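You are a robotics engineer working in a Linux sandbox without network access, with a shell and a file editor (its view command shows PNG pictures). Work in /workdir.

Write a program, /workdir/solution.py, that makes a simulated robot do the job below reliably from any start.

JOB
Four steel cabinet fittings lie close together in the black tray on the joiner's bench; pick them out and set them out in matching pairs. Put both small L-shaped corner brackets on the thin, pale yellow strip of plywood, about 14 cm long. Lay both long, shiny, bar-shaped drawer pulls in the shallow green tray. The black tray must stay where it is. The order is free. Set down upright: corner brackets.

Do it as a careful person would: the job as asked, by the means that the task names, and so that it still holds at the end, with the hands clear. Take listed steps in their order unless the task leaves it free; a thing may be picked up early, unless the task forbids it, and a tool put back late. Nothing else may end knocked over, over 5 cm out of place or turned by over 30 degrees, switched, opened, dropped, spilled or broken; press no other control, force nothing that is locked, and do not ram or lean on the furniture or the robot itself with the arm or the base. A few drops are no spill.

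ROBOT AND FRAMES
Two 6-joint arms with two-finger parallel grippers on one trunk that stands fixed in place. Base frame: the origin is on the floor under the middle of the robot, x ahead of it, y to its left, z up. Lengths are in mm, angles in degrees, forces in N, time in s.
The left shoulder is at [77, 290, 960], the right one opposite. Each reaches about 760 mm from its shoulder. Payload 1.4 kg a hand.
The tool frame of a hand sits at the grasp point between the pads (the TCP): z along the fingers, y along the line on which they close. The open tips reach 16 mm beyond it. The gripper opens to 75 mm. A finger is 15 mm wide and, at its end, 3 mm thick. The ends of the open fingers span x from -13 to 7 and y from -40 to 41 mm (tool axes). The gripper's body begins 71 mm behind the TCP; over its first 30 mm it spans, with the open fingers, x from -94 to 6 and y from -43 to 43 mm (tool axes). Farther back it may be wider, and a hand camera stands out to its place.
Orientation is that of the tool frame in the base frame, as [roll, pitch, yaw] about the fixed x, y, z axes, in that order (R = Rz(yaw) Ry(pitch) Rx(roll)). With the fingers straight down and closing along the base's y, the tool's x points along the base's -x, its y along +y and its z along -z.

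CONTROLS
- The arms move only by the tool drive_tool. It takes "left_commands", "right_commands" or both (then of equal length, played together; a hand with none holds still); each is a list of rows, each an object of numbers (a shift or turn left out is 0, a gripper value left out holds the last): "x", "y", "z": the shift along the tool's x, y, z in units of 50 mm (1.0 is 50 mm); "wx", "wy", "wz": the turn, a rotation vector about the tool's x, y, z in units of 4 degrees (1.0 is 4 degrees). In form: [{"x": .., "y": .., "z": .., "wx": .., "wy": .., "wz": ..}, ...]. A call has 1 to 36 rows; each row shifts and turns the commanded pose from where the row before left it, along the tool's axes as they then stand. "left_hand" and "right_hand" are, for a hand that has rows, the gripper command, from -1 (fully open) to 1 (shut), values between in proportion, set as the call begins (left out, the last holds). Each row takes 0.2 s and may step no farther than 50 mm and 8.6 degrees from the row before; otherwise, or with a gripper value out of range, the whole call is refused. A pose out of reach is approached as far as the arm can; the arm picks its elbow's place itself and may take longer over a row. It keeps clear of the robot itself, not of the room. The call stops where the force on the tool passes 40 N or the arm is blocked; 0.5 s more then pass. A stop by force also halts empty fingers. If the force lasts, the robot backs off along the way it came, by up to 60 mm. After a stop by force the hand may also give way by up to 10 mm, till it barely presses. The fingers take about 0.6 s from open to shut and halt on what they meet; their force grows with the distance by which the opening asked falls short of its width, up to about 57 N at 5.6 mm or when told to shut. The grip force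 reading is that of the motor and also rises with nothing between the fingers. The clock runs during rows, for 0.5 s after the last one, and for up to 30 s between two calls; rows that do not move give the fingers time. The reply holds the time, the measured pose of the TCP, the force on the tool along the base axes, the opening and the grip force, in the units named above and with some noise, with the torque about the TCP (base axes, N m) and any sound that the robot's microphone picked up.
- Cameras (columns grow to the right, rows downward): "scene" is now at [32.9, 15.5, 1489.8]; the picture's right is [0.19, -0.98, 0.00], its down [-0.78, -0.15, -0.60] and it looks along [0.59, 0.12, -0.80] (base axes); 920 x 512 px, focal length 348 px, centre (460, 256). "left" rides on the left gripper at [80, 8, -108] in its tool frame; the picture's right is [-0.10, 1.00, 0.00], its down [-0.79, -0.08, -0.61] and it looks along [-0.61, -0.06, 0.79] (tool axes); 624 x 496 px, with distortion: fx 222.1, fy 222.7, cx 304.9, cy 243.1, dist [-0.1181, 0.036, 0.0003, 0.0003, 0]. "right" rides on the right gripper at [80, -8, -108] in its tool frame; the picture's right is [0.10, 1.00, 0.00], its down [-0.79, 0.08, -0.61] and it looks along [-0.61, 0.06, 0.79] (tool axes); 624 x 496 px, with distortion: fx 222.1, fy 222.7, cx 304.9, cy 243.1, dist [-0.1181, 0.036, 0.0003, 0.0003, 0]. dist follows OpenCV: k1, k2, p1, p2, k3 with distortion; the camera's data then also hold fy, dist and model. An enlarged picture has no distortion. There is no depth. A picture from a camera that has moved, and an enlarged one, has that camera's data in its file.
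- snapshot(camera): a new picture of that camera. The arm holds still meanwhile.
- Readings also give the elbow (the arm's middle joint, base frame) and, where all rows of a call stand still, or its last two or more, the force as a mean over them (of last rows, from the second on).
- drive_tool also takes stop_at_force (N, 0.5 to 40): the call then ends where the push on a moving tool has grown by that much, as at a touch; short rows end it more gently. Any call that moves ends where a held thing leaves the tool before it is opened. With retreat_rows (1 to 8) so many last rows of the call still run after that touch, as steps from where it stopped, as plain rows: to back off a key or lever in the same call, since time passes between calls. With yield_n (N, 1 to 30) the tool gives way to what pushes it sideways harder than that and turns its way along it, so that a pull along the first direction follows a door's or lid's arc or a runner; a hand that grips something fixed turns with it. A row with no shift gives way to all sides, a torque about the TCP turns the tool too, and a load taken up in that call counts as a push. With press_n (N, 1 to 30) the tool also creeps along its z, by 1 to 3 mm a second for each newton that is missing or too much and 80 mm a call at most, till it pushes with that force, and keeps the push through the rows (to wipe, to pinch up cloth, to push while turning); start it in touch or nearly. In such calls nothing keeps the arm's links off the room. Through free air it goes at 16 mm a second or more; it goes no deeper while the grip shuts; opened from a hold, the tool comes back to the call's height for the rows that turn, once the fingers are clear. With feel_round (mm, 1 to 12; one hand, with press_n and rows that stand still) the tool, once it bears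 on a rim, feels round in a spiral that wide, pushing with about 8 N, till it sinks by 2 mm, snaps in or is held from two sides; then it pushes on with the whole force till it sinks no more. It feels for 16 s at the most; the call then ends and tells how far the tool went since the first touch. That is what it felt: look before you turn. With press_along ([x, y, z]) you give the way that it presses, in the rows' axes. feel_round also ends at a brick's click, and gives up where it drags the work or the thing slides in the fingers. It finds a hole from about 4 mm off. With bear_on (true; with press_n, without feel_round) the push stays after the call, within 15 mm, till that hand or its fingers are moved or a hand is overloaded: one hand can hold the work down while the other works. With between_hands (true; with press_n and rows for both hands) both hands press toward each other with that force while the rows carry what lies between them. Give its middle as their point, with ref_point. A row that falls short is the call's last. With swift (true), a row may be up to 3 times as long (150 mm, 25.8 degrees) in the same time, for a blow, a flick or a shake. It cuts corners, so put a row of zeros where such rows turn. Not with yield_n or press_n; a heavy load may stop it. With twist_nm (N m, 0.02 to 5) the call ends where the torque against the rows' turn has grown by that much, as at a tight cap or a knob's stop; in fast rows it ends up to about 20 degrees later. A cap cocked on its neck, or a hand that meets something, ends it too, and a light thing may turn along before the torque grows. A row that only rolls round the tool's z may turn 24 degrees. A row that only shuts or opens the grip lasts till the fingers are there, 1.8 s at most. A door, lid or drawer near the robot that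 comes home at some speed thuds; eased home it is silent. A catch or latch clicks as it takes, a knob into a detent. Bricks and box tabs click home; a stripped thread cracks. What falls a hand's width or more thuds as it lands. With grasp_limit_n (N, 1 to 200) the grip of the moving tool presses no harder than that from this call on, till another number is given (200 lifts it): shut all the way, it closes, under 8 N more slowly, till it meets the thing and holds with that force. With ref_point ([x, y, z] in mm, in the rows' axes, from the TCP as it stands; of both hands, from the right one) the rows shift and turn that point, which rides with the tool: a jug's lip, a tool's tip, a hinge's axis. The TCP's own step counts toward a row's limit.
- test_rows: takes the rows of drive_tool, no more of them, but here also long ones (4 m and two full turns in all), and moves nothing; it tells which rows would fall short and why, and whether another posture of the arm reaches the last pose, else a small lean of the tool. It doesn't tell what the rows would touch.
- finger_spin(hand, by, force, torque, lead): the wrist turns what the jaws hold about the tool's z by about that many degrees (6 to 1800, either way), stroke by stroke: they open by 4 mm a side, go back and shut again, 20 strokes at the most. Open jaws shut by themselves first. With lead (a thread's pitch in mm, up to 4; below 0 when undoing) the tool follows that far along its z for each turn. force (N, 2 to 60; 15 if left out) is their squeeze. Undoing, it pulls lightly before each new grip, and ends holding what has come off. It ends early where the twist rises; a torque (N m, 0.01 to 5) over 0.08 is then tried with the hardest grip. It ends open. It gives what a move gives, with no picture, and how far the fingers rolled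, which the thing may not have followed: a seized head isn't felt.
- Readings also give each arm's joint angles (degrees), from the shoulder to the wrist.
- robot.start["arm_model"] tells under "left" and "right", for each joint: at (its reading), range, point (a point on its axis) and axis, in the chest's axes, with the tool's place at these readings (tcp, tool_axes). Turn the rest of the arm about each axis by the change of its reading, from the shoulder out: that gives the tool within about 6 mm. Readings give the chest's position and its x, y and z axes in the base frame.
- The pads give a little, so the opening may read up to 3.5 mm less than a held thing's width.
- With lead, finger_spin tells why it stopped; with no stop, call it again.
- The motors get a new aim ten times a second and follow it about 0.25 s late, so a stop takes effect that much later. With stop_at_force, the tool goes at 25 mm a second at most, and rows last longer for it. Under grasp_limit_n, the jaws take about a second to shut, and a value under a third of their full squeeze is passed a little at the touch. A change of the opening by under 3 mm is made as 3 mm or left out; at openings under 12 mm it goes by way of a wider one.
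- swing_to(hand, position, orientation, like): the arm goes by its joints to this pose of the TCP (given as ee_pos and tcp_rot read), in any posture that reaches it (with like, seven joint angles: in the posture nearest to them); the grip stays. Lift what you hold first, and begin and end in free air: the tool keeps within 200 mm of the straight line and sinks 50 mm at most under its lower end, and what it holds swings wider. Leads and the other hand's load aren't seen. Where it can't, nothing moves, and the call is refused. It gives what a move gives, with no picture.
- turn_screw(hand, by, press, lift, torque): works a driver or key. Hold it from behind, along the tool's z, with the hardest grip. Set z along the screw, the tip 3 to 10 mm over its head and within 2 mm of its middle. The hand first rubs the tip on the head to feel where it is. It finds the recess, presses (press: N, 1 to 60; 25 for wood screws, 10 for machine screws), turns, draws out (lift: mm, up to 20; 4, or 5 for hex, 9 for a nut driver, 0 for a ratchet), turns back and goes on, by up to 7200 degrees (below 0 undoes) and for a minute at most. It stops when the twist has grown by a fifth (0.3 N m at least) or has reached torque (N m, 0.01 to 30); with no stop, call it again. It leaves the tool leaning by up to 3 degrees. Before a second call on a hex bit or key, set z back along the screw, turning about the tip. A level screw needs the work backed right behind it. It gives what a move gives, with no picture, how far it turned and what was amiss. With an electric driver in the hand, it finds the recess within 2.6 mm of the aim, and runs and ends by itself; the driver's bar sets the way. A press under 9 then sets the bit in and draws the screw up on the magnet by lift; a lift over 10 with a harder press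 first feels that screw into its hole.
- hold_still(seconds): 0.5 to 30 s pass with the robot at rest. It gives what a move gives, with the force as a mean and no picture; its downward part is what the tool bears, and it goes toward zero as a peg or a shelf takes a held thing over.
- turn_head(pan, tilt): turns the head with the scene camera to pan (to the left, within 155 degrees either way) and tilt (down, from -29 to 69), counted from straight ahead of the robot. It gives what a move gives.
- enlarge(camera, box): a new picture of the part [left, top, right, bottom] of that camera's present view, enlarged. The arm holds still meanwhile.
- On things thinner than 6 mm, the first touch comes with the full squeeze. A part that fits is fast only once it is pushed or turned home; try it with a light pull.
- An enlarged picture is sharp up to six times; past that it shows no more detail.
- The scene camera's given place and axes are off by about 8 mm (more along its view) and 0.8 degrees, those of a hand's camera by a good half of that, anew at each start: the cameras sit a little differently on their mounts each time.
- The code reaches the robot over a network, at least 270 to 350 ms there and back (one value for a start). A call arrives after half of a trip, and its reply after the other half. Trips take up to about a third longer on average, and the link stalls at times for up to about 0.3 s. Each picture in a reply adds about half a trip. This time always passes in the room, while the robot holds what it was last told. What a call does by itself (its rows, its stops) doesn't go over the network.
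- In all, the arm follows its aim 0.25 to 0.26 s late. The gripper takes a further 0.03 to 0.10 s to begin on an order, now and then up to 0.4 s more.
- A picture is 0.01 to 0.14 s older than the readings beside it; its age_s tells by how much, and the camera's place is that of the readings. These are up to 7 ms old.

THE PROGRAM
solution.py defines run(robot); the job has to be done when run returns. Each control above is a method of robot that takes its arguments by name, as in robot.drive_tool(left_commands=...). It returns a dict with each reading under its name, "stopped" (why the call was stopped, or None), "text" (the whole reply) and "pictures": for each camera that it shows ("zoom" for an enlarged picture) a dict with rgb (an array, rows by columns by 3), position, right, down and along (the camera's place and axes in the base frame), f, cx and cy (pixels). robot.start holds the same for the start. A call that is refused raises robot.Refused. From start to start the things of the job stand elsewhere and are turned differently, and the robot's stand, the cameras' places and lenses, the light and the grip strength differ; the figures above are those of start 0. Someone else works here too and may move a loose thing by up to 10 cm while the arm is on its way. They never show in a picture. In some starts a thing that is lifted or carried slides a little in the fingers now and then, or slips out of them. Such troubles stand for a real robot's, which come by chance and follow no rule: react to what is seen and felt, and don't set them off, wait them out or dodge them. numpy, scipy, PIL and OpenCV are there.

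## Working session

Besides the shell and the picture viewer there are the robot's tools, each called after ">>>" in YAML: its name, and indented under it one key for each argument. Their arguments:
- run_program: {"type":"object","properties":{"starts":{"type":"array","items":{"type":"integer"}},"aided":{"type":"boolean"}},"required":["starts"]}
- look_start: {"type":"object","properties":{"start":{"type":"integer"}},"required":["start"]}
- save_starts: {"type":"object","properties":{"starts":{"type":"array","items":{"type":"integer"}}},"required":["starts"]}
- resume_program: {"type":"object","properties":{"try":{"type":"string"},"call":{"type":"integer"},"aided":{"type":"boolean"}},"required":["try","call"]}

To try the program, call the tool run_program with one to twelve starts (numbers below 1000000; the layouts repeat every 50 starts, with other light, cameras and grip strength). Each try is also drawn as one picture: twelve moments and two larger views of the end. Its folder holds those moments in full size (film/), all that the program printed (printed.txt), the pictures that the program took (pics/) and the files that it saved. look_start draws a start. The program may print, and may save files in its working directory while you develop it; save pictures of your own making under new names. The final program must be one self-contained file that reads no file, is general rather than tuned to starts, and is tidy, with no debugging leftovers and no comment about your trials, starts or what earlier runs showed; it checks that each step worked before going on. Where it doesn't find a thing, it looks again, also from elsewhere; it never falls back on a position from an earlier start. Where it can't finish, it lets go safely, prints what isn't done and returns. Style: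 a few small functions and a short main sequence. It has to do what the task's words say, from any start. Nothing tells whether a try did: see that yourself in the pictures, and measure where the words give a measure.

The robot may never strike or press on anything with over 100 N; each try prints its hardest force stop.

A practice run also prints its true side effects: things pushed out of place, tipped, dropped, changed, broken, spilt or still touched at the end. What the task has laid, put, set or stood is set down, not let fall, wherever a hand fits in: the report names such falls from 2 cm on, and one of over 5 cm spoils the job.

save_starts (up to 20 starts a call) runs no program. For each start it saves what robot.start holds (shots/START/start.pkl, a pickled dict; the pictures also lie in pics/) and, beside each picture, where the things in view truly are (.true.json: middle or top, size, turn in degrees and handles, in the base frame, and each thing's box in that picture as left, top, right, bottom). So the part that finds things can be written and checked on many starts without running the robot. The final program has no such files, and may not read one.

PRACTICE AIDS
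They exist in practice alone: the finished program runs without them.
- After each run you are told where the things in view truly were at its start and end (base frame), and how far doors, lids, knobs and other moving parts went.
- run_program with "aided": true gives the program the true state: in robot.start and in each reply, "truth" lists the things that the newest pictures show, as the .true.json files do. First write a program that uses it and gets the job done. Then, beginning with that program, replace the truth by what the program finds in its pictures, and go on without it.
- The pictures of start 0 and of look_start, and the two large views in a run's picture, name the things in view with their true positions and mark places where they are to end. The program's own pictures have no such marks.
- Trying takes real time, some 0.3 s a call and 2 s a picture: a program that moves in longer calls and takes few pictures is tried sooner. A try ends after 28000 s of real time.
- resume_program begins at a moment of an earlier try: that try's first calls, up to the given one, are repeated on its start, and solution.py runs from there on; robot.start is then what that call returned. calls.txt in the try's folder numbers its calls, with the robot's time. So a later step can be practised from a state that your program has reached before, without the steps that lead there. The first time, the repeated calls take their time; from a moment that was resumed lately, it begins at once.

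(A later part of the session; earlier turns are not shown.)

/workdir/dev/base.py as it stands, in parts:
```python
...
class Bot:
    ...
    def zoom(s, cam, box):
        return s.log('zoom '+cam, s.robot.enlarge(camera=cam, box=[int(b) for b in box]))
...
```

>>> run_program:
  starts: [0,1,4,17,26,36,39,47]
  aided: true

```text
start 0: the program ran to its end; ended at 41 s after 31 calls; force stops 0; side effects: none; picture: runs/007_start0/film.png
truly, at the start (base frame, mm): corner bracket middle [546.0, 7.0, 824.0], turned 0.0 degrees; plywood shim middle [570.0, -186.0, 804.0], turned 133.0 degrees; corner bracket middle [606.0, 7.0, 824.0], turned 0.0 degrees; steel drawer pull middle [580.0, 40.0, 809.0], turned 0.0 degrees; kit tray top [590.0, 170.0, 804.0], turned 0.0 degrees; steel drawer pull middle [585.0, 74.0, 809.0], turned 0.0 degrees; kit tray middle [590.0, 170.0, 815.0], turned 0.0 degrees; screw tray middle [590.0, 40.0, 822.0], turned 0.0 degrees; ash caul middle [660.0, 300.0, 817.0], turned -5.0 degrees
truly, at the end (base frame, mm): corner bracket middle [546.0, 7.0, 824.0], turned 0.0 degrees; plywood shim middle [570.0, -186.0, 804.0], turned 133.0 degrees; corner bracket middle [606.0, 7.0, 824.0], turned 0.0 degrees; steel drawer pull middle [580.0, 40.0, 809.0], turned 0.0 degrees; kit tray top [590.0, 170.0, 804.0], turned 0.0 degrees; steel drawer pull middle [585.0, 74.0, 809.0], turned 0.0 degrees; kit tray middle [590.0, 170.0, 815.0], turned 0.0 degrees; screw tray middle [590.0, 40.0, 822.0], turned 0.0 degrees; ash caul middle [660.0, 300.0, 817.0], turned -5.0 degrees; bed slat middle [755.0, 420.0, 820.0], turned -4.0 degrees; glue cup middle [900.0, 110.0, 825.0], turned 0.0 degrees; bed slat middle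 [744.0, 470.0, 848.0], turned -4.0 degrees; bed slat middle [770.0, 520.0, 864.0], turned -4.0 degrees; bed slat middle [784.0, 556.0, 820.0], turned -4.0 degrees; bed slat middle [754.0, 588.0, 864.0], turned -4.0 degrees; bed slat middle [794.0, 570.0, 880.0], turned -4.0 degrees
left [ 300.  400. 1000.] err [-2.1 -1.9 -1. ] [ 0.3 -0.1  0.1] F [-3.8, -0.5, -2.2] [-19.0, 5.7, 0.0, 94.3, 79.8, 90.3, -18.9] 75.0 2.3 None []
right [ 300. -400. 1000.] err [-2.   1.2  0.3] [-0.4  0.3 -0.5] F [-1.3, 0.9, -0.6] [-19.2, 6.1, 0.0, 93.6, 80.4, 90.4, -18.7] 75.0 4.7 None []
right [ 360. -220.  930.] err [1.5 0.9 4.1] [ 0.4 -0.2  0.6] F [-0.5, -0.6, 0.9] [14.2, 9.5, 0.0, 103.9, 56.6, 92.0, 13.5] 75.0 9.7 None []
right [527.   7. 915.] err [-0.4 -2.8  4.8] [-0.1 -0.6 -0.4] F [-4.4, -2.7, -0.5] [32.4, 45.4, 0.0, 58.3, 47.5, 75.2, -57.5] 30.6 13.9 None []
right [527.   7. 880.] err [ 1.1 -1.5  8.2] [-0.  -0.7 -0.4] F [0.3, 0.2, 1.1] [32.5, 46.3, 0.0, 64.0, 40.7, 75.2, -57.5] 30.6 15.7 None []
right [587.   7. 915.] err [-2.6  2.1  3.6] [ 0.3 -0.   0.2] F [-13.1, -7.2, -2.4] [30.8, 52.5, 0.0, 49.4, 42.1, 77.8, -62.0] 30.6 17.6 None []
right [587.   7. 880.] err [-0.8  3.1 11.1] [ 0.6 -0.6  0.2] F [1.2, 0.7, 1.7] [30.8, 52.7, 0.0, 55.7, 35.0, 77.8, -62.0] 30.6 19.2 None []
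right [527. -20. 920.] err [  6.6   4.9 -18.6] [-1.2 -4.2  0.4] F [6.4, 3.8, -1.3] [28.4, 66.8, 0.0, 19.4, 77.0, 68.5, -59.9] 30.6 21.3 None ["right hand out of reach, approached as far as the arm can: row 4 (row 4: the arm can't take that pose from this posture; short by 14.0 mm and 5.0 degrees)"]
right [ 570. -186.  920.] err [  6.2   6.3 -12. ] [-0.  -4.   0.6] F [-0.2, 0.5, -1.2] [13.5, 40.0, 0.0, 70.0, 38.1, 91.0, -0.2] 30.6 24.7 None []
right [ 570. -186.  870.] err [15.5  8.5  4.9] [ 0.4 -5.9  0.5] F [0.4, 0.4, 2.4] [13.5, 42.0, 0.0, 74.9, 29.3, 91.0, -0.2] 30.6 26.6 None []
right [ 400. -200.  950.] err [  9.9   2.3 -23.6] [-0.3 -5.1  0.1] F [5.9, 1.1, 1.3] [15.2, 26.0, 0.0, 84.0, 65.1, 91.6, 15.1] 30.6 29.1 None []
right [ 300. -380.  980.] err [  8.6   4.1 -30.4] [-0.4 -5.2 -0.1] F [3.1, -0.2, -0.5] [-15.1, 2.2, 0.0, 108.6, 64.0, 89.0, -15.0] 30.6 31.2 None []
left [585.  63. 950.] err [2.5 1.7 6.5] [-0.4 -0.5 -0.3] F [-8.6, 5.4, -2.6] [27.0, 50.5, 0.0, 42.7, 51.3, 105.9, 21.7] 75.0 34.6 None []
left [585.  63. 915.] err [ 0.5  1.6 -9.1] [ 0.5  1.  -0.1] F [6.7, -3.1, 0.6] [27.2, 50.7, 0.0, 53.1, 42.4, 106.2, 21.9] 25.9 36.8 None []
left [585.  63. 880.] err [ 0.   1.  -4.7] [ 0.2  0.5 -0.2] F [7.8, -3.0, 1.8] [27.3, 50.6, 0.0, 60.4, 34.7, 106.2, 21.9] 25.9 38.5 None []
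left [590. 170. 885.] err [ 0.2  1.1 -6.5] [0.5 0.6 0.4] F [6.3, -2.0, 0.2] [15.7, 41.2, 0.0, 76.7, 25.9, 100.0, 12.6] 25.9 40.5 None []

start 1: the program ran to its end; ended at 41 s after 31 calls; force stops 0; side effects: none; picture: runs/007_start1/film.png
truly, at the start (base frame, mm): corner bracket middle [496.0, -43.0, 824.0], turned 0.0 degrees; plywood shim middle [520.0, -243.0, 804.0], turned -151.0 degrees; corner bracket middle [556.0, -43.0, 824.0], turned 0.0 degrees; steel drawer pull middle [530.0, -10.0, 809.0], turned 0.0 degrees; kit tray top [540.0, 120.0, 804.0], turned 0.0 degrees; steel drawer pull middle [535.0, 24.0, 809.0], turned 0.0 degrees; screw tray middle [540.0, -10.0, 822.0], turned 0.0 degrees; kit tray middle [540.0, 120.0, 815.0], turned 0.0 degrees; ash caul middle [610.0, 250.0, 817.0], turned -5.0 degrees
truly, at the end (base frame, mm): corner bracket middle [496.0, -43.0, 824.0], turned 0.0 degrees; plywood shim middle [520.0, -243.0, 804.0], turned -151.0 degrees; corner bracket middle [556.0, -43.0, 824.0], turned 0.0 degrees; steel drawer pull middle [530.0, -10.0, 809.0], turned 0.0 degrees; kit tray top [540.0, 120.0, 804.0], turned 0.0 degrees; steel drawer pull middle [535.0, 24.0, 809.0], turned 0.0 degrees; kit tray middle [540.0, 120.0, 815.0], turned 0.0 degrees; screw tray middle [540.0, -10.0, 822.0], turned 0.0 degrees; ash caul middle [610.0, 250.0, 817.0], turned -5.0 degrees; bed slat middle [705.0, 370.0, 820.0], turned -4.0 degrees; glue cup middle [850.0, 60.0, 825.0], turned 0.0 degrees; bed slat middle [694.0, 420.0, 848.0], turned -4.0 degrees; bed slat middle [720.0, 470.0, 864.0], turned -4.0 degrees; mitred rail middle [654.0, -613.0, 822.0], turned 33.0 degrees
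left [ 300.  400. 1000.] err [-2.   0.5  1.1] [ 0.4 -0.1  0.2] F [-3.5, -2.0, -3.1] [-19.4, 5.8, 0.0, 93.7, 80.3, 90.4, -19.3] 75.0 2.7 None []
right [ 300. -400. 1000.] err [-3.3  0.3 -0.5] [-0.4  0.1 -0.2] F [-2.7, 1.3, -1.6] [-19.4, 5.6, 0.0, 94.3, 80.0, 90.4, -19.1] 75.0 5.2 None []
right [ 360. -220.  930.] err [-1.6 -0.3  4. ] [0.4 0.2 0.4] F [-2.1, -0.2, 0.3] [14.1, 9.2, 0.0, 104.2, 56.9, 91.9, 13.6] 75.0 10.2 None []
right [477. -43. 915.] err [-1.5 -2.5  1.9] [ 0.1 -0.5 -0.8] F [-5.9, -2.4, -1.3] [28.6, 35.8, 0.0, 72.9, 51.5, 68.8, -58.5] 30.0 14.5 None []
right [477. -43. 880.] err [ 1.8 -0.3  6.5] [ 0.2 -0.7 -0.8] F [1.1, 0.1, 1.4] [28.6, 37.5, 0.0, 77.1, 45.3, 68.8, -58.5] 30.0 16.2 None []
right [537. -43. 915.] err [-5.2  4.3  2.5] [0.6 0.1 0.2] F [-6.0, -2.0, -0.7] [27.3, 41.3, 0.0, 65.7, 45.9, 71.7, -62.3] 30.0 18.1 None []
right [537. -43. 880.] err [-1.1  0.7  6.5] [ 0.5 -0.3  0.1] F [-0.8, 0.9, 2.0] [26.8, 42.4, 0.0, 71.0, 39.3, 71.7, -62.7] 30.0 19.8 None []
right [477. -70. 920.] err [-0.7 -0.3 -6.5] [-0.8  0.7  0.2] F [-8.1, -2.1, -3.3] [24.8, 41.2, 0.0, 63.5, 63.8, 65.2, -62.7] 30.0 22.0 None []
right [ 520. -243.  920.] err [-0.9  1.1 -4.2] [-0.1  0.6  0.9] F [2.3, 0.1, -0.2] [7.1, 27.7, 0.0, 86.2, 38.7, 89.6, -0.8] 30.0 25.4 None []
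right [ 520. -243.  870.] err [0.2 1.3 4.7] [ 0.1 -0.8  0.9] F [-0.4, -0.2, 1.9] [7.1, 29.2, 0.0, 93.9, 28.1, 89.6, -0.7] 30.0 27.3 None []
right [ 400. -200.  950.] err [-3.5 -2.4 -4.3] [-0.6  0.9  0.2] F [0.1, -0.6, -1.5] [14.6, 28.2, 0.0, 77.3, 75.5, 90.4, 14.4] 30.0 29.7 None []
right [ 300. -380.  980.] err [ 1.6 -1.5 -1.1] [-0.8  0.  -0.2] F [2.4, -0.1, 0.9] [-15.5, 5.2, 0.0, 99.4, 75.1, 90.8, -15.3] 30.0 31.9 None []
left [535.  13. 950.] err [ -2.1   1.6 -13.4] [ 1.2  1.8 -0.3] F [4.1, -2.9, -0.6] [33.7, 64.1, 0.0, 17.1, 75.1, 105.9, 29.7] 75.0 35.4 None []
left [535.  13. 915.] err [ 3.7 -2.6  6.1] [-1.2 -1.4 -0. ] F [-2.7, 2.3, -1.1] [33.7, 53.5, 0.0, 42.4, 56.7, 105.9, 30.0] 26.8 37.0 None []
left [535.  13. 880.] err [ 0.2 -1.1  6.6] [-0.7 -0.6 -0.1] F [0.1, 0.3, 1.8] [33.7, 52.7, 0.0, 51.5, 49.3, 105.9, 30.1] 26.8 38.7 None []
left [540. 120. 885.] err [ 4.2  2.4 -4.7] [0.2 0.5 0.3] F [5.1, -1.5, 0.0] [22.0, 41.0, 0.0, 73.5, 37.9, 100.9, 19.6] 26.8 40.8 None []

start 4: the program ran to its end; ended at 42 s after 31 calls; force stops 0; side effects: none; picture: runs/007_start4/film.png
truly, at the start (base frame, mm): corner bracket middle [446.0, 57.0, 824.0], turned 0.0 degrees; plywood shim middle [413.0, -72.0, 804.0], turned 159.0 degrees; corner bracket middle [506.0, 57.0, 824.0], turned 0.0 degrees; steel drawer pull middle [480.0, 90.0, 809.0], turned 0.0 degrees; kit tray top [494.0, 238.0, 804.0], turned 0.0 degrees; steel drawer pull middle [485.0, 124.0, 809.0], turned 0.0 degrees; kit tray middle [494.0, 238.0, 815.0], turned 0.0 degrees; screw tray middle [490.0, 90.0, 822.0], turned 0.0 degrees; ash caul middle [560.0, 350.0, 817.0], turned -5.0 degrees; bed slat middle [655.0, 470.0, 820.0], turned -4.0 degrees
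truly, at the end (base frame, mm): corner bracket middle [446.0, 57.0, 824.0], turned 0.0 degrees; plywood shim middle [413.0, -72.0, 804.0], turned 159.0 degrees; corner bracket middle [506.0, 57.0, 824.0], turned 0.0 degrees; steel drawer pull middle [480.0, 90.0, 809.0], turned 0.0 degrees; kit tray top [494.0, 238.0, 804.0], turned 0.0 degrees; steel drawer pull middle [485.0, 124.0, 809.0], turned 0.0 degrees; kit tray middle [494.0, 238.0, 815.0], turned 0.0 degrees; ash caul middle [560.0, 350.0, 817.0], turned -5.0 degrees; screw tray middle [490.0, 90.0, 822.0], turned 0.0 degrees; bed slat middle [655.0, 470.0, 820.0], turned -4.0 degrees; bed slat middle [644.0, 520.0, 848.0], turned -4.0 degrees; glue cup middle [800.0, 160.0, 825.0], turned 0.0 degrees; mitred rail middle [604.0, -513.0, 822.0], turned 33.0 degrees; bed slat middle [670.0, 570.0, 864.0], turned -4.0 degrees; bed slat middle [684.0, 606.0, 820.0], turned -4.0 degrees; bed slat middle [654.0, 638.0, 864.0], turned -4.0 degrees
left [ 300.  400. 1000.] err [-2.3 -0.2 -0.6] [0.3 0.2 0.3] F [-0.5, -0.1, -1.2] [-19.4, 6.0, 0.0, 93.8, 80.2, 90.4, -19.1] 75.0 1.9 None []
right [ 300. -400. 1000.] err [-2.6 -0.4 -0.4] [-0.4  0.3 -0.2] F [-1.4, 0.5, -0.6] [-19.4, 6.0, 0.0, 93.9, 80.3, 90.5, -19.2] 75.0 5.0 None []
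right [ 360. -220.  930.] err [ 0.4 -0.2  3.8] [ 0.2 -0.1  0.4] F [-0.7, -0.3, 0.6] [14.2, 9.4, 0.0, 104.1, 56.7, 92.2, 13.6] 75.0 10.2 None []
right [427.  57. 915.] err [ 0.9 -2.8  2.5] [-0.  -0.5 -0.6] F [-5.9, -5.7, -1.8] [40.7, 44.8, 0.0, 57.3, 58.3, 69.7, -45.2] 30.4 14.6 None []
right [427.  57. 880.] err [ 2.6 -1.3  7.1] [ 0.2 -0.8 -0.5] F [-1.3, -1.3, 1.6] [40.7, 45.3, 0.0, 63.4, 51.3, 69.7, -45.3] 30.4 16.5 None []
right [487.  57. 915.] err [0.3 3.6 9.8] [ 0.9 -0.8  0.1] F [-3.2, -2.8, 0.1] [38.4, 53.6, 0.0, 41.0, 60.3, 72.8, -50.0] 30.4 18.3 None []
right [487.  57. 880.] err [-1.2  2.1  8.5] [ 0.4 -0.4  0.1] F [-5.4, -3.1, 0.0] [38.4, 52.6, 0.0, 50.9, 52.0, 72.9, -50.0] 30.4 20.1 None []
right [427.  30. 920.] err [ 3.2  2.  -3.6] [ 0.1 -0.4  0.2] F [3.5, 2.8, 0.5] [38.4, 41.6, 0.0, 63.0, 56.8, 68.6, -48.4] 30.4 22.1 None []
right [413. -72. 920.] err [-0.8  1.1 -3.8] [-0.2  0.9  0.8] F [2.5, 2.2, -1.2] [32.9, 18.7, 0.0, 98.8, 35.4, 89.4, -0.5] 30.4 24.9 None []
right [413. -72. 870.] err [0.2 1.8 5. ] [ 0.4 -0.2  0.7] F [0.1, 0.4, 2.2] [32.9, 20.9, 0.0, 106.0, 24.7, 89.4, -0.5] 30.4 26.8 None []
right [ 400. -200.  950.] err [-1.4 -1.2  0.9] [ 0.1 -0.3  0.4] F [-4.9, -0.3, -1.3] [14.5, 27.5, 0.0, 76.9, 75.3, 90.0, 14.1] 30.4 29.7 None []
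right [ 300. -380.  980.] err [ 1.8 -1.8 -1.1] [-0.4  0.  -0.2] F [4.0, -0.1, 0.0] [-15.8, 5.3, 0.0, 99.3, 75.3, 90.3, -15.6] 30.4 32.0 None []
left [485. 113. 950.] err [-1.5  0.   3.4] [-0.2 -0.  -0.1] F [-1.4, 0.1, 0.2] [24.9, 33.5, 0.0, 67.3, 59.0, 98.8, 23.2] 75.0 34.9 None []
left [485. 113. 915.] err [ 0.7 -0.8  2.2] [-0.2 -0.3 -0.1] F [1.9, -0.9, 1.3] [24.9, 34.0, 0.0, 74.7, 50.8, 99.0, 23.3] 26.5 37.1 None []
left [485. 113. 880.] err [0.7 0.  5.3] [-0.5 -0.6  0.1] F [-6.8, 3.3, -0.5] [24.8, 34.7, 0.0, 81.0, 43.4, 98.9, 23.3] 26.5 38.9 None []
left [494. 238. 885.] err [-0.2  0.  -5.1] [0.4 0.8 0.2] F [4.8, -0.9, -0.8] [8.7, 29.7, 0.0, 90.1, 39.3, 93.6, 8.2] 26.5 41.2 None []

start 17: the program ran to its end; ended at 42 s after 31 calls; force stops 0; side effects: none; picture: runs/007_start17/film.png
truly, at the start (base frame, mm): corner bracket middle [546.0, 57.0, 824.0], turned 0.0 degrees; plywood shim middle [582.0, -107.0, 804.0], turned -29.0 degrees; corner bracket middle [606.0, 57.0, 824.0], turned 0.0 degrees; steel drawer pull middle [580.0, 90.0, 809.0], turned 0.0 degrees; kit tray top [590.0, 220.0, 804.0], turned 0.0 degrees; steel drawer pull middle [585.0, 124.0, 809.0], turned 0.0 degrees; kit tray middle [590.0, 220.0, 815.0], turned 0.0 degrees; screw tray middle [590.0, 90.0, 822.0], turned 0.0 degrees; ash caul middle [660.0, 350.0, 817.0], turned -5.0 degrees
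truly, at the end (base frame, mm): corner bracket middle [546.0, 57.0, 824.0], turned 0.0 degrees; plywood shim middle [582.0, -107.0, 804.0], turned -29.0 degrees; corner bracket middle [606.0, 57.0, 824.0], turned 0.0 degrees; steel drawer pull middle [580.0, 90.0, 809.0], turned 0.0 degrees; kit tray top [590.0, 220.0, 804.0], turned 0.0 degrees; steel drawer pull middle [585.0, 124.0, 809.0], turned 0.0 degrees; kit tray middle [590.0, 220.0, 815.0], turned 0.0 degrees; screw tray middle [590.0, 90.0, 822.0], turned 0.0 degrees; ash caul middle [660.0, 350.0, 817.0], turned -5.0 degrees; bed slat middle [755.0, 470.0, 820.0], turned -4.0 degrees; glue cup middle [900.0, 160.0, 825.0], turned 0.0 degrees; bed slat middle [744.0, 520.0, 848.0], turned -4.0 degrees; bed slat middle [770.0, 570.0, 864.0], turned -4.0 degrees; mitred rail middle [704.0, -513.0, 822.0], turned 33.0 degrees; bed slat middle [784.0, 606.0, 820.0], turned -4.0 degrees; bed slat middle [754.0, 638.0, 864.0], turned -4.0 degrees
left [ 300.  400. 1000.] err [-1.6  0.7 -0.9] [0.5 0.2 0.2] F [-1.8, -1.4, -1.6] [-19.4, 6.2, 0.0, 93.8, 80.1, 90.6, -19.1] 74.9 2.0 None []
right [ 300. -400. 1000.] err [-2.1  0.1  0.2] [-0.4 -0.   0. ] F [-2.0, 1.5, -2.3] [-19.3, 5.9, 0.0, 93.8, 80.2, 90.3, -19.3] 74.9 4.6 None []
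right [ 360. -220.  930.] err [-0.5  0.7  4. ] [ 0.3 -0.4  0.4] F [-0.8, -1.1, 1.3] [14.3, 9.0, 0.0, 104.5, 56.4, 92.2, 13.7] 74.9 10.0 None []
right [527.  57. 915.] err [ 3.2 -0.8  5. ] [ 0.3 -0.5 -0.4] F [7.7, 5.8, 1.4] [36.9, 57.2, 0.0, 37.0, 55.8, 77.0, -53.3] 30.0 14.5 None []
right [527.  57. 880.] err [ 0.3 -1.7 -6.6] [-0.7  0.7 -0.4] F [6.8, 5.0, -0.2] [37.0, 57.2, 0.0, 47.1, 47.3, 77.1, -53.3] 30.0 16.3 None []
right [587.  57. 915.] err [-2.   2.8  5. ] [ 0.8 -0.2  0.3] F [-3.9, -2.1, 0.1] [35.2, 68.9, 0.0, 17.8, 56.2, 80.2, -58.3] 30.0 18.3 None []
right [587.  57. 880.] err [-3.5  2.  -7.9] [-0.4  1.3  0.3] F [12.6, 8.7, 0.5] [35.2, 66.0, 0.0, 33.7, 45.1, 80.2, -58.3] 30.0 20.1 None []
right [527.  30. 920.] err [ 43.5  21.  -29.6] [ -0.1 -19.7   0.3] F [1.3, 0.3, -1.0] [34.5, 69.3, 0.0, 21.1, 58.2, 77.3, -57.1] 30.0 21.9 None ["right hand out of reach, approached as far as the arm can: row 2 (row 2: the arm can't take that pose from this posture; short by 18.0 mm and 6.0 degrees)"]
right [ 582. -107.  920.] err [ 38.6  20.5 -22. ] [ -0.5 -18.1   0.7] F [9.0, 3.5, 0.0] [23.0, 47.1, 0.0, 66.0, 22.1, 96.9, -2.7] 30.0 24.9 None []
right [ 582. -107.  870.] err [53.5 20.5 -6. ] [ -0.2 -19.    0.2] F [-4.7, -1.4, 0.4] [22.4, 52.0, 0.0, 65.7, 16.5, 96.8, -2.7] 30.0 26.9 None []
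right [ 400. -200.  950.] err [ 42.8  19.8 -76.1] [ -0.2 -19.3   0.5] F [4.6, 1.8, -0.9] [18.1, 24.1, 0.0, 99.4, 38.1, 95.9, 16.5] 30.0 29.6 None []
right [ 300. -380.  980.] err [  38.4   18.6 -107.8] [ -0.1 -18.9  -0.1] F [3.2, -0.3, -0.7] [-12.9, 0.6, 0.0, 129.1, 31.8, 85.9, -12.2] 30.0 31.9 None []
left [585. 113. 950.] err [-0.1  0.4  5.2] [-0.5 -0.2 -0.2] F [6.9, -1.2, 1.2] [22.1, 42.3, 0.0, 57.5, 44.0, 103.0, 17.8] 74.9 35.2 None []
left [585. 113. 915.] err [-0.8  0.2  0.7] [-0.2  0.1 -0. ] F [2.7, -1.5, 2.1] [22.2, 42.5, 0.0, 65.9, 35.7, 103.2, 17.9] 25.9 37.5 None []
left [585. 113. 880.] err [0.6 0.8 7.1] [-0.5 -0.5 -0. ] F [-9.2, 4.6, -0.6] [22.0, 43.2, 0.0, 71.6, 28.6, 103.2, 17.9] 25.9 39.3 None []
left [590. 220. 885.] err [ 0.4  0.  -4.6] [0.2 0.8 0.3] F [3.5, -0.6, -0.4] [9.8, 38.6, 0.0, 80.8, 23.9, 96.2, 8.0] 25.9 41.4 None []

start 26: the program ran to its end; ended at 41 s after 31 calls; force stops 0; side effects: none; picture: runs/007_start26/film.png
truly, at the start (base frame, mm): corner bracket middle [496.0, 7.0, 824.0], turned 0.0 degrees; plywood shim middle [616.0, -86.0, 804.0], turned 168.0 degrees; corner bracket middle [556.0, 7.0, 824.0], turned 0.0 degrees; steel drawer pull middle [530.0, 40.0, 809.0], turned 0.0 degrees; kit tray top [576.0, 176.0, 804.0], turned 179.0 degrees; steel drawer pull middle [535.0, 74.0, 809.0], turned 0.0 degrees; screw tray middle [540.0, 40.0, 822.0], turned 0.0 degrees; kit tray middle [576.0, 176.0, 815.0], turned 179.0 degrees; ash caul middle [610.0, 300.0, 817.0], turned -5.0 degrees
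truly, at the end (base frame, mm): corner bracket middle [496.0, 7.0, 824.0], turned 0.0 degrees; plywood shim middle [616.0, -86.0, 804.0], turned 168.0 degrees; corner bracket middle [556.0, 7.0, 824.0], turned 0.0 degrees; steel drawer pull middle [530.0, 40.0, 809.0], turned 0.0 degrees; kit tray top [576.0, 176.0, 804.0], turned 179.0 degrees; steel drawer pull middle [535.0, 74.0, 809.0], turned 0.0 degrees; kit tray middle [576.0, 176.0, 815.0], turned 179.0 degrees; ash caul middle [610.0, 300.0, 817.0], turned -5.0 degrees; screw tray middle [540.0, 40.0, 822.0], turned 0.0 degrees; bed slat middle [705.0, 420.0, 820.0], turned -4.0 degrees; glue cup middle [850.0, 110.0, 825.0], turned 0.0 degrees; bed slat middle [694.0, 470.0, 848.0], turned -4.0 degrees; bed slat middle [707.0, 488.0, 820.0], turned -4.0 degrees; mitred rail middle [654.0, -563.0, 822.0], turned 33.0 degrees; bed slat middle [720.0, 520.0, 864.0], turned -4.0 degrees; bed slat middle [734.0, 556.0, 820.0], turned -4.0 degrees
left [ 300.  400. 1000.] err [-4.2  1.1 -0.4] [0.3 0.2 0.4] F [-3.2, -1.7, -0.9] [-19.7, 5.7, 0.0, 94.2, 80.2, 90.3, -19.4] 75.1 2.3 None []
right [ 300. -400. 1000.] err [-0.1  0.8 -0.3] [-0.5 -0.2 -0.1] F [-0.7, 1.4, -0.7] [-19.0, 6.0, 0.0, 93.8, 79.8, 90.4, -19.0] 75.1 5.2 None []
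right [ 360. -220.  930.] err [-0.8 -2.2  2.1] [0.4 0.1 0.3] F [-2.5, -0.4, -0.7] [13.7, 9.2, 0.0, 104.6, 56.4, 92.0, 13.4] 75.1 10.3 None []
right [477.   7. 915.] err [ 1.8 -2.   3.1] [ 0.2 -0.5 -0.5] F [-5.4, -3.2, -1.3] [33.6, 43.0, 0.0, 60.7, 54.6, 70.4, -53.8] 30.3 14.7 None []
right [477.   7. 880.] err [ 3.  -0.9  6.3] [ 0.2 -0.5 -0.5] F [0.7, 0.7, 1.6] [33.6, 43.9, 0.0, 66.3, 48.1, 70.4, -53.8] 30.3 16.4 None []
right [537.   7. 915.] err [-1.   0.3  4.4] [ 0.4 -0.1  0.3] F [-10.9, -4.6, -2.9] [31.9, 48.8, 0.0, 52.5, 50.3, 74.0, -58.3] 30.3 18.3 None []
right [537.   7. 880.] err [2.4 1.1 7.1] [ 0.4 -0.4  0.2] F [-0.4, 1.0, 1.4] [31.8, 49.6, 0.0, 58.5, 43.2, 74.0, -58.4] 30.3 20.0 None []
right [477. -20. 920.] err [-2.6  0.3 -9.6] [-0.7  0.5  0.4] F [-5.6, -2.1, -2.7] [30.3, 46.7, 0.0, 55.0, 64.3, 66.3, -57.0] 30.3 22.2 None []
right [616. -86. 920.] err [-33.2  17.6   5.5] [ 0.3 -0.7 15.8] F [-6.8, -2.2, -0.8] [22.9, 64.7, 0.0, 19.4, 67.8, 83.4, -12.3] 30.3 24.6 None ["right hand out of reach, approached as far as the arm can: row 8 (row 8: the arm can't take that pose from this posture; short by 4.0 mm and 1.0 degrees)"]
right [616. -86. 870.] err [-33.5  17.5 -11.8] [-0.2  1.1 15.7] F [8.7, 4.1, -0.1] [22.9, 61.2, 0.0, 41.2, 51.2, 83.4, -12.3] 30.3 26.5 None []
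right [ 400. -200.  950.] err [  7.9 -37.6  -5.5] [ 0.3  0.1 15.5] F [4.3, 1.2, 0.9] [10.6, 28.4, 0.0, 77.1, 74.7, 89.7, -4.9] 30.3 29.5 None []
right [ 300. -380.  980.] err [ 55.4 -57.4  -2.5] [-0.2  0.4 14.9] F [-1.9, 1.1, -1.6] [-20.3, 19.8, 0.0, 81.9, 78.5, 90.3, -35.2] 30.3 31.7 None []
left [535.  63. 950.] err [-1.4  4.1  2.2] [-0.4 -0.2 -0.1] F [-6.3, 4.2, -1.5] [28.4, 43.8, 0.0, 52.4, 56.5, 103.5, 25.2] 75.1 34.9 None []
left [535.  63. 915.] err [0.9 1.4 3.2] [-0.3 -0.3 -0.1] F [2.1, -0.3, 1.5] [28.6, 44.1, 0.0, 59.6, 49.0, 103.7, 25.2] 25.9 36.7 None []
left [535.  63. 880.] err [0.9 1.  4. ] [-0.3 -0.3 -0.1] F [1.5, -0.1, 1.0] [28.7, 44.7, 0.0, 66.4, 41.5, 103.7, 25.3] 25.9 38.4 None []
left [576. 176. 885.] err [-5.   1.8 -9.4] [0.6 1.6 0.2] F [-0.3, 0.7, -1.4] [14.8, 44.2, 0.0, 68.9, 39.5, 97.6, 13.0] 25.9 40.7 None []

start 36: the program crashed; ended at 8 s after 4 calls; force stops 0; side effects: none; picture: runs/007_start36/film.png
truly, at the start (base frame, mm): corner bracket middle [546.0, -43.0, 824.0], turned 0.0 degrees; plywood shim middle [547.0, -231.0, 804.0], turned 178.0 degrees; corner bracket middle [606.0, -43.0, 824.0], turned 0.0 degrees; steel drawer pull middle [580.0, -10.0, 809.0], turned 0.0 degrees; kit tray top [696.0, 119.0, 804.0], turned 178.0 degrees; steel drawer pull middle [585.0, 24.0, 809.0], turned 0.0 degrees; screw tray middle [590.0, -10.0, 822.0], turned 0.0 degrees
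truly, at the end (base frame, mm): corner bracket middle [546.0, -43.0, 824.0], turned 0.0 degrees; plywood shim middle [547.0, -231.0, 804.0], turned 178.0 degrees; corner bracket middle [606.0, -43.0, 824.0], turned 0.0 degrees; steel drawer pull middle [580.0, -10.0, 809.0], turned 0.0 degrees; kit tray top [696.0, 119.0, 804.0], turned 178.0 degrees; steel drawer pull middle [585.0, 24.0, 809.0], turned 0.0 degrees; ash caul middle [660.0, 250.0, 817.0], turned -5.0 degrees
left [ 300.  400. 1000.] err [-2.9  0.7 -0.5] [ 0.7 -0.2  0. ] F [-3.1, -2.6, -1.9] [-19.4, 5.5, 0.0, 94.3, 79.8, 90.6, -19.4] 75.2 2.7 None []
right [ 300. -400. 1000.] err [-4.4 -0.7 -1.9] [-0.5  0.3 -0.1] F [-3.4, 0.1, -2.2] [-19.5, 5.7, 0.0, 94.6, 79.8, 90.6, -19.3] 75.2 5.3 None []
Traceback (most recent call last):
  File "solution.py", line 53, in run
    sh = truth(r, 'plywood shim')[0]; s = np.array(sh['centre']); g = np.array(truth(r, 'kit tray')[0]['centre'])
                                                                               ~~~~~~~~~~~~~~~~~~~~^^^
IndexError: list index out of range

start 39: the program ran to its end; ended at 43 s after 31 calls; force stops 0; side effects: none; picture: runs/007_start39/film.png
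truly, at the start (base frame, mm): corner bracket middle [446.0, 57.0, 824.0], turned 0.0 degrees; plywood shim middle [359.0, 25.0, 804.0], turned -97.0 degrees; corner bracket middle [506.0, 57.0, 824.0], turned 0.0 degrees; steel drawer pull middle [480.0, 90.0, 809.0], turned 0.0 degrees; kit tray top [412.0, 229.0, 804.0], turned 1.0 degrees; steel drawer pull middle [485.0, 124.0, 809.0], turned 0.0 degrees; kit tray middle [412.0, 229.0, 815.0], turned 1.0 degrees; screw tray middle [490.0, 90.0, 822.0], turned 0.0 degrees; ash caul middle [560.0, 350.0, 817.0], turned -5.0 degrees; bed slat middle [655.0, 470.0, 820.0], turned -4.0 degrees
truly, at the end (base frame, mm): corner bracket middle [446.0, 57.0, 824.0], turned 0.0 degrees; plywood shim middle [359.0, 25.0, 804.0], turned -97.0 degrees; corner bracket middle [506.0, 57.0, 824.0], turned 0.0 degrees; steel drawer pull middle [480.0, 90.0, 809.0], turned 0.0 degrees; kit tray top [412.0, 229.0, 804.0], turned 1.0 degrees; steel drawer pull middle [485.0, 124.0, 809.0], turned 0.0 degrees; kit tray middle [412.0, 229.0, 815.0], turned 1.0 degrees; screw tray middle [490.0, 90.0, 822.0], turned 0.0 degrees; ash caul middle [560.0, 350.0, 817.0], turned -5.0 degrees; bed slat middle [655.0, 470.0, 820.0], turned -4.0 degrees; mitred rail middle [604.0, -513.0, 822.0], turned 33.0 degrees; bed slat middle [644.0, 520.0, 848.0], turned -4.0 degrees; glue cup middle [800.0, 160.0, 825.0], turned 0.0 degrees; bed slat middle [657.0, 538.0, 820.0], turned -4.0 degrees; bed slat middle [670.0, 570.0, 864.0], turned -4.0 degrees
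left [ 300.  400. 1000.] err [-3.2  2.6  0. ] [0.1 0.  0.3] F [-2.4, -1.2, -0.4] [-20.0, 5.9, 0.0, 93.8, 80.3, 90.1, -19.7] 75.1 1.9 None []
right [ 300. -400. 1000.] err [-0.8  1.   1.6] [-0.5 -0.1 -0.2] F [-1.0, 0.5, 0.6] [-19.0, 5.9, 0.0, 93.5, 80.3, 90.5, -18.8] 75.1 5.0 None []
right [ 360. -220.  930.] err [0.2 0.5 2.8] [0.2 0.  0.3] F [2.2, -0.2, 0.8] [14.2, 9.5, 0.0, 104.2, 56.6, 92.2, 13.7] 75.1 10.5 None []
right [427.  57. 915.] err [ 1.3 -2.3  3.3] [-0.  -0.5 -0.6] F [-7.9, -7.0, -2.4] [40.7, 44.9, 0.0, 56.8, 58.6, 69.7, -45.3] 29.6 15.0 None []
right [427.  57. 880.] err [ 1.5 -1.1  6. ] [-0.  -0.5 -0.5] F [2.2, 0.8, 2.1] [40.8, 45.5, 0.0, 63.2, 51.6, 69.7, -45.2] 29.6 16.9 None []
right [487.  57. 915.] err [0.  4.5 5.6] [ 0.7 -0.2  0. ] F [-1.9, -0.6, 0.9] [38.4, 54.6, 0.0, 40.0, 60.9, 72.6, -49.8] 29.6 19.0 None []
right [487.  57. 880.] err [-0.8  2.5 -1.9] [-0.1  0.8  0.1] F [4.2, 5.6, 1.3] [38.4, 54.6, 0.0, 49.3, 52.8, 72.6, -49.9] 29.6 20.9 None []
right [427.  30. 920.] err [ 6.3  1.8 -3.1] [-0.6 -0.2  0.1] F [5.1, 4.6, 0.5] [38.3, 43.0, 0.0, 60.3, 58.8, 68.9, -48.6] 29.6 23.0 None []
right [359.  25. 920.] err [-0.5 -0.5 -4.4] [-0.2  0.9  0.3] F [3.3, 3.5, 0.5] [47.1, 23.1, 0.0, 93.0, 36.7, 89.3, -0.2] 29.6 25.5 None []
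right [359.  25. 870.] err [1.2 2.9 4.7] [ 0.9 -0.1  0.2] F [0.5, 0.1, 2.1] [47.3, 25.3, 0.0, 99.8, 26.1, 89.3, -0.1] 29.6 27.6 None []
right [ 400. -200.  950.] err [-1.7  1.   1.4] [ 0.2 -0.5  0.3] F [-3.7, -0.9, -1.5] [14.8, 27.3, 0.0, 77.1, 75.1, 90.0, 14.5] 29.6 30.8 None []
right [ 300. -380.  980.] err [ 1.4 -2.6  0.4] [-0.5 -0.1 -0.2] F [2.9, -1.6, 0.5] [-15.9, 5.2, 0.0, 99.0, 75.5, 90.5, -15.7] 29.6 33.1 None []
left [485. 113. 950.] err [-2.1  0.6  0.4] [-0.6  0.2 -0.3] F [-9.3, 4.4, -4.0] [24.7, 33.2, 0.0, 68.4, 58.2, 98.4, 23.0] 75.1 36.0 None []
left [485. 113. 915.] err [-0.5 -0.1  1.7] [-0.6 -0.4 -0.1] F [2.0, 0.5, 2.6] [24.8, 33.3, 0.0, 75.9, 50.0, 98.6, 23.2] 26.1 37.9 None []
left [485. 113. 880.] err [-0.7 -0.1  1. ] [-0.6 -0.4 -0.1] F [3.2, -1.3, 1.9] [24.8, 34.7, 0.0, 82.0, 42.6, 98.7, 23.2] 26.1 39.7 None []
left [412. 229. 885.] err [ 1.  -1.5 -3. ] [0.3 0.5 0.1] F [4.4, -0.9, 1.4] [12.4, 13.3, 0.0, 112.6, 33.1, 94.8, 11.6] 26.1 42.2 None []

start 47: the program ran to its end; ended at 41 s after 31 calls; force stops 0; side effects: none; picture: runs/007_start47/film.png
truly, at the start (base frame, mm): corner bracket middle [546.0, 57.0, 824.0], turned 0.0 degrees; plywood shim middle [487.0, -65.0, 804.0], turned 78.0 degrees; corner bracket middle [606.0, 57.0, 824.0], turned 0.0 degrees; steel drawer pull middle [580.0, 90.0, 809.0], turned 0.0 degrees; kit tray top [655.0, 226.0, 804.0], turned -177.0 degrees; steel drawer pull middle [585.0, 124.0, 809.0], turned 0.0 degrees; screw tray middle [590.0, 90.0, 822.0], turned 0.0 degrees; kit tray middle [655.0, 226.0, 815.0], turned -177.0 degrees; ash caul middle [660.0, 350.0, 817.0], turned -5.0 degrees
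truly, at the end (base frame, mm): corner bracket middle [546.0, 57.0, 824.0], turned 0.0 degrees; plywood shim middle [487.0, -65.0, 804.0], turned 78.0 degrees; corner bracket middle [606.0, 57.0, 824.0], turned 0.0 degrees; steel drawer pull middle [580.0, 90.0, 809.0], turned 0.0 degrees; kit tray top [655.0, 226.0, 804.0], turned -177.0 degrees; steel drawer pull middle [585.0, 124.0, 809.0], turned 0.0 degrees; kit tray middle [655.0, 226.0, 815.0], turned -177.0 degrees; ash caul middle [660.0, 350.0, 817.0], turned -5.0 degrees; screw tray middle [590.0, 90.0, 822.0], turned 0.0 degrees; glue cup middle [900.0, 160.0, 825.0], turned 0.0 degrees; bed slat middle [755.0, 470.0, 820.0], turned -4.0 degrees; bed slat middle [744.0, 520.0, 848.0], turned -4.0 degrees; bed slat middle [757.0, 538.0, 820.0], turned -4.0 degrees; bed slat middle [770.0, 570.0, 864.0], turned -4.0 degrees; glue spatula middle [1040.0, 250.0, 806.0], turned 20.0 degrees; mitred rail middle [704.0, -513.0, 822.0], turned 33.0 degrees
left [ 300.  400. 1000.] err [-1.3  1.4  1.4] [0.4 0.1 0.2] F [-2.5, -1.3, -2.0] [-19.5, 6.3, 0.0, 93.1, 80.6, 90.5, -19.3] 74.9 1.9 None []
right [ 300. -400. 1000.] err [-0.9 -0.6 -0.9] [-0.3  0.2 -0.3] F [-2.9, 1.7, -2.1] [-19.5, 6.4, 0.0, 93.5, 80.2, 90.3, -19.2] 74.9 4.7 None []
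right [ 360. -220.  930.] err [0.  1.9 2.4] [ 0.5 -0.1  0.5] F [-1.8, 0.1, -0.3] [14.4, 9.4, 0.0, 104.4, 56.3, 92.0, 13.8] 74.9 9.9 None []
right [527.  57. 915.] err [ 1.6 -1.   5. ] [ 0.1 -0.8 -0.3] F [-3.1, -2.8, -0.2] [37.1, 56.2, 0.0, 39.1, 54.7, 77.4, -53.3] 30.2 14.2 None []
right [527.  57. 880.] err [ 0.  -0.9 -0.3] [-0.3 -0.1 -0.3] F [6.3, 4.3, 0.8] [37.1, 55.9, 0.0, 48.6, 46.3, 77.2, -53.3] 30.2 16.1 None []
right [587.  57. 915.] err [0.1 2.8 8.4] [ 1.1 -0.8  0.3] F [-4.8, -2.5, 2.1] [35.1, 69.0, 0.0, 17.1, 56.1, 80.2, -58.4] 30.2 18.1 None []
right [587.  57. 880.] err [-2.4  1.4 -4.3] [-0.2  0.9  0.3] F [0.0, 0.8, -0.6] [35.1, 65.5, 0.0, 34.1, 44.7, 80.2, -58.4] 30.2 19.8 None []
right [527.  30. 920.] err [ 43.8  21.5 -30.6] [ -0.2 -19.7   0.2] F [2.0, 2.6, 0.0] [34.5, 70.1, 0.0, 19.8, 58.7, 77.4, -57.1] 30.2 21.5 None ["right hand out of reach, approached as far as the arm can: row 2 (row 2: the arm can't take that pose from this posture; short by 18.0 mm and 6.0 degrees)"]
right [487. -65. 920.] err [ 43.4  21.6 -50.5] [ -0.3 -18.2   0.8] F [6.0, 3.7, -0.3] [31.7, 35.2, 0.0, 93.1, 7.9, 98.8, -3.9] 30.2 24.5 None []
right [487. -65. 870.] err [ 58.2  19.1 -38.2] [ -0.2 -18.9  -0.3] F [-2.1, -0.3, 1.6] [30.7, 41.1, 0.0, 93.0, 1.3, 98.9, -4.0] 30.2 26.4 None []
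right [ 400. -200.  950.] err [ 42.7  19.7 -75.7] [ -0.4 -19.    0.2] F [2.6, 1.6, -0.2] [18.1, 24.3, 0.0, 99.0, 38.6, 96.2, 16.9] 30.2 29.1 None []
right [ 300. -380.  980.] err [  37.6   19.6 -109.2] [ -0.3 -18.9  -0.2] F [1.6, -0.3, 0.6] [-12.6, 0.5, 0.0, 129.5, 31.5, 86.3, -11.8] 30.2 31.3 None []
left [585. 113. 950.] err [-1.6  1.1  2.5] [-0.3  0.1 -0.2] F [-8.3, 5.0, -3.1] [22.1, 41.9, 0.0, 58.6, 43.5, 102.9, 17.7] 74.9 34.5 None []
left [585. 113. 915.] err [-1.6  1.1  1.7] [-0.2  0.2 -0.2] F [3.2, -1.2, 1.3] [22.1, 42.3, 0.0, 66.0, 35.9, 103.0, 17.7] 26.0 36.7 None []
left [585. 113. 880.] err [0.8 0.  6.9] [-0.4 -0.3 -0.3] F [4.8, -1.3, 1.6] [22.1, 43.5, 0.0, 71.0, 29.1, 103.1, 17.7] 26.0 38.4 None []
left [655. 226. 885.] err [-0.1  0.8  4.3] [ 0.2 -0.6  0.3] F [-8.2, 0.9, -0.2] [8.0, 53.7, 0.0, 52.7, 35.3, 95.3, 6.4] 26.0 40.7 None []
```

```bash
cd /workdir; python3 - <<'E'
from PIL import Image
import glob
W=Image.new('RGB',(1840,1152))
for k,s in enumerate([0,1,4,17,26,39,47]):
    fs=sorted(glob.glob(f'runs/007_start{s}/pics/*zoom.png'))
    im=Image.open(fs[1]).resize((613,341),Image.LANCZOS); W.paste(im,((k%3)*613,(k//3)*341))
im=Image.open(sorted(glob.glob('runs/007_start36/pics/*scene.png'))[-1]).resize((613,341),Image.LANCZOS); W.paste(im,(613,682))
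W.crop((0,0,1840,1023)).save('dev/m.png')
W=Image.new('RGB',(1872,992))
for k,s in enumerate([0,1,4,17,26,39]):
    fs=sorted(glob.glob(f'runs/007_start{s}/pics/*right.png'))
    W.paste(Image.open(fs[[2,4,1,4,3,6][k]]),((k%3)*624,(k//3)*496))
W.save('dev/m2.png')
E
```

```text
(no output)
```

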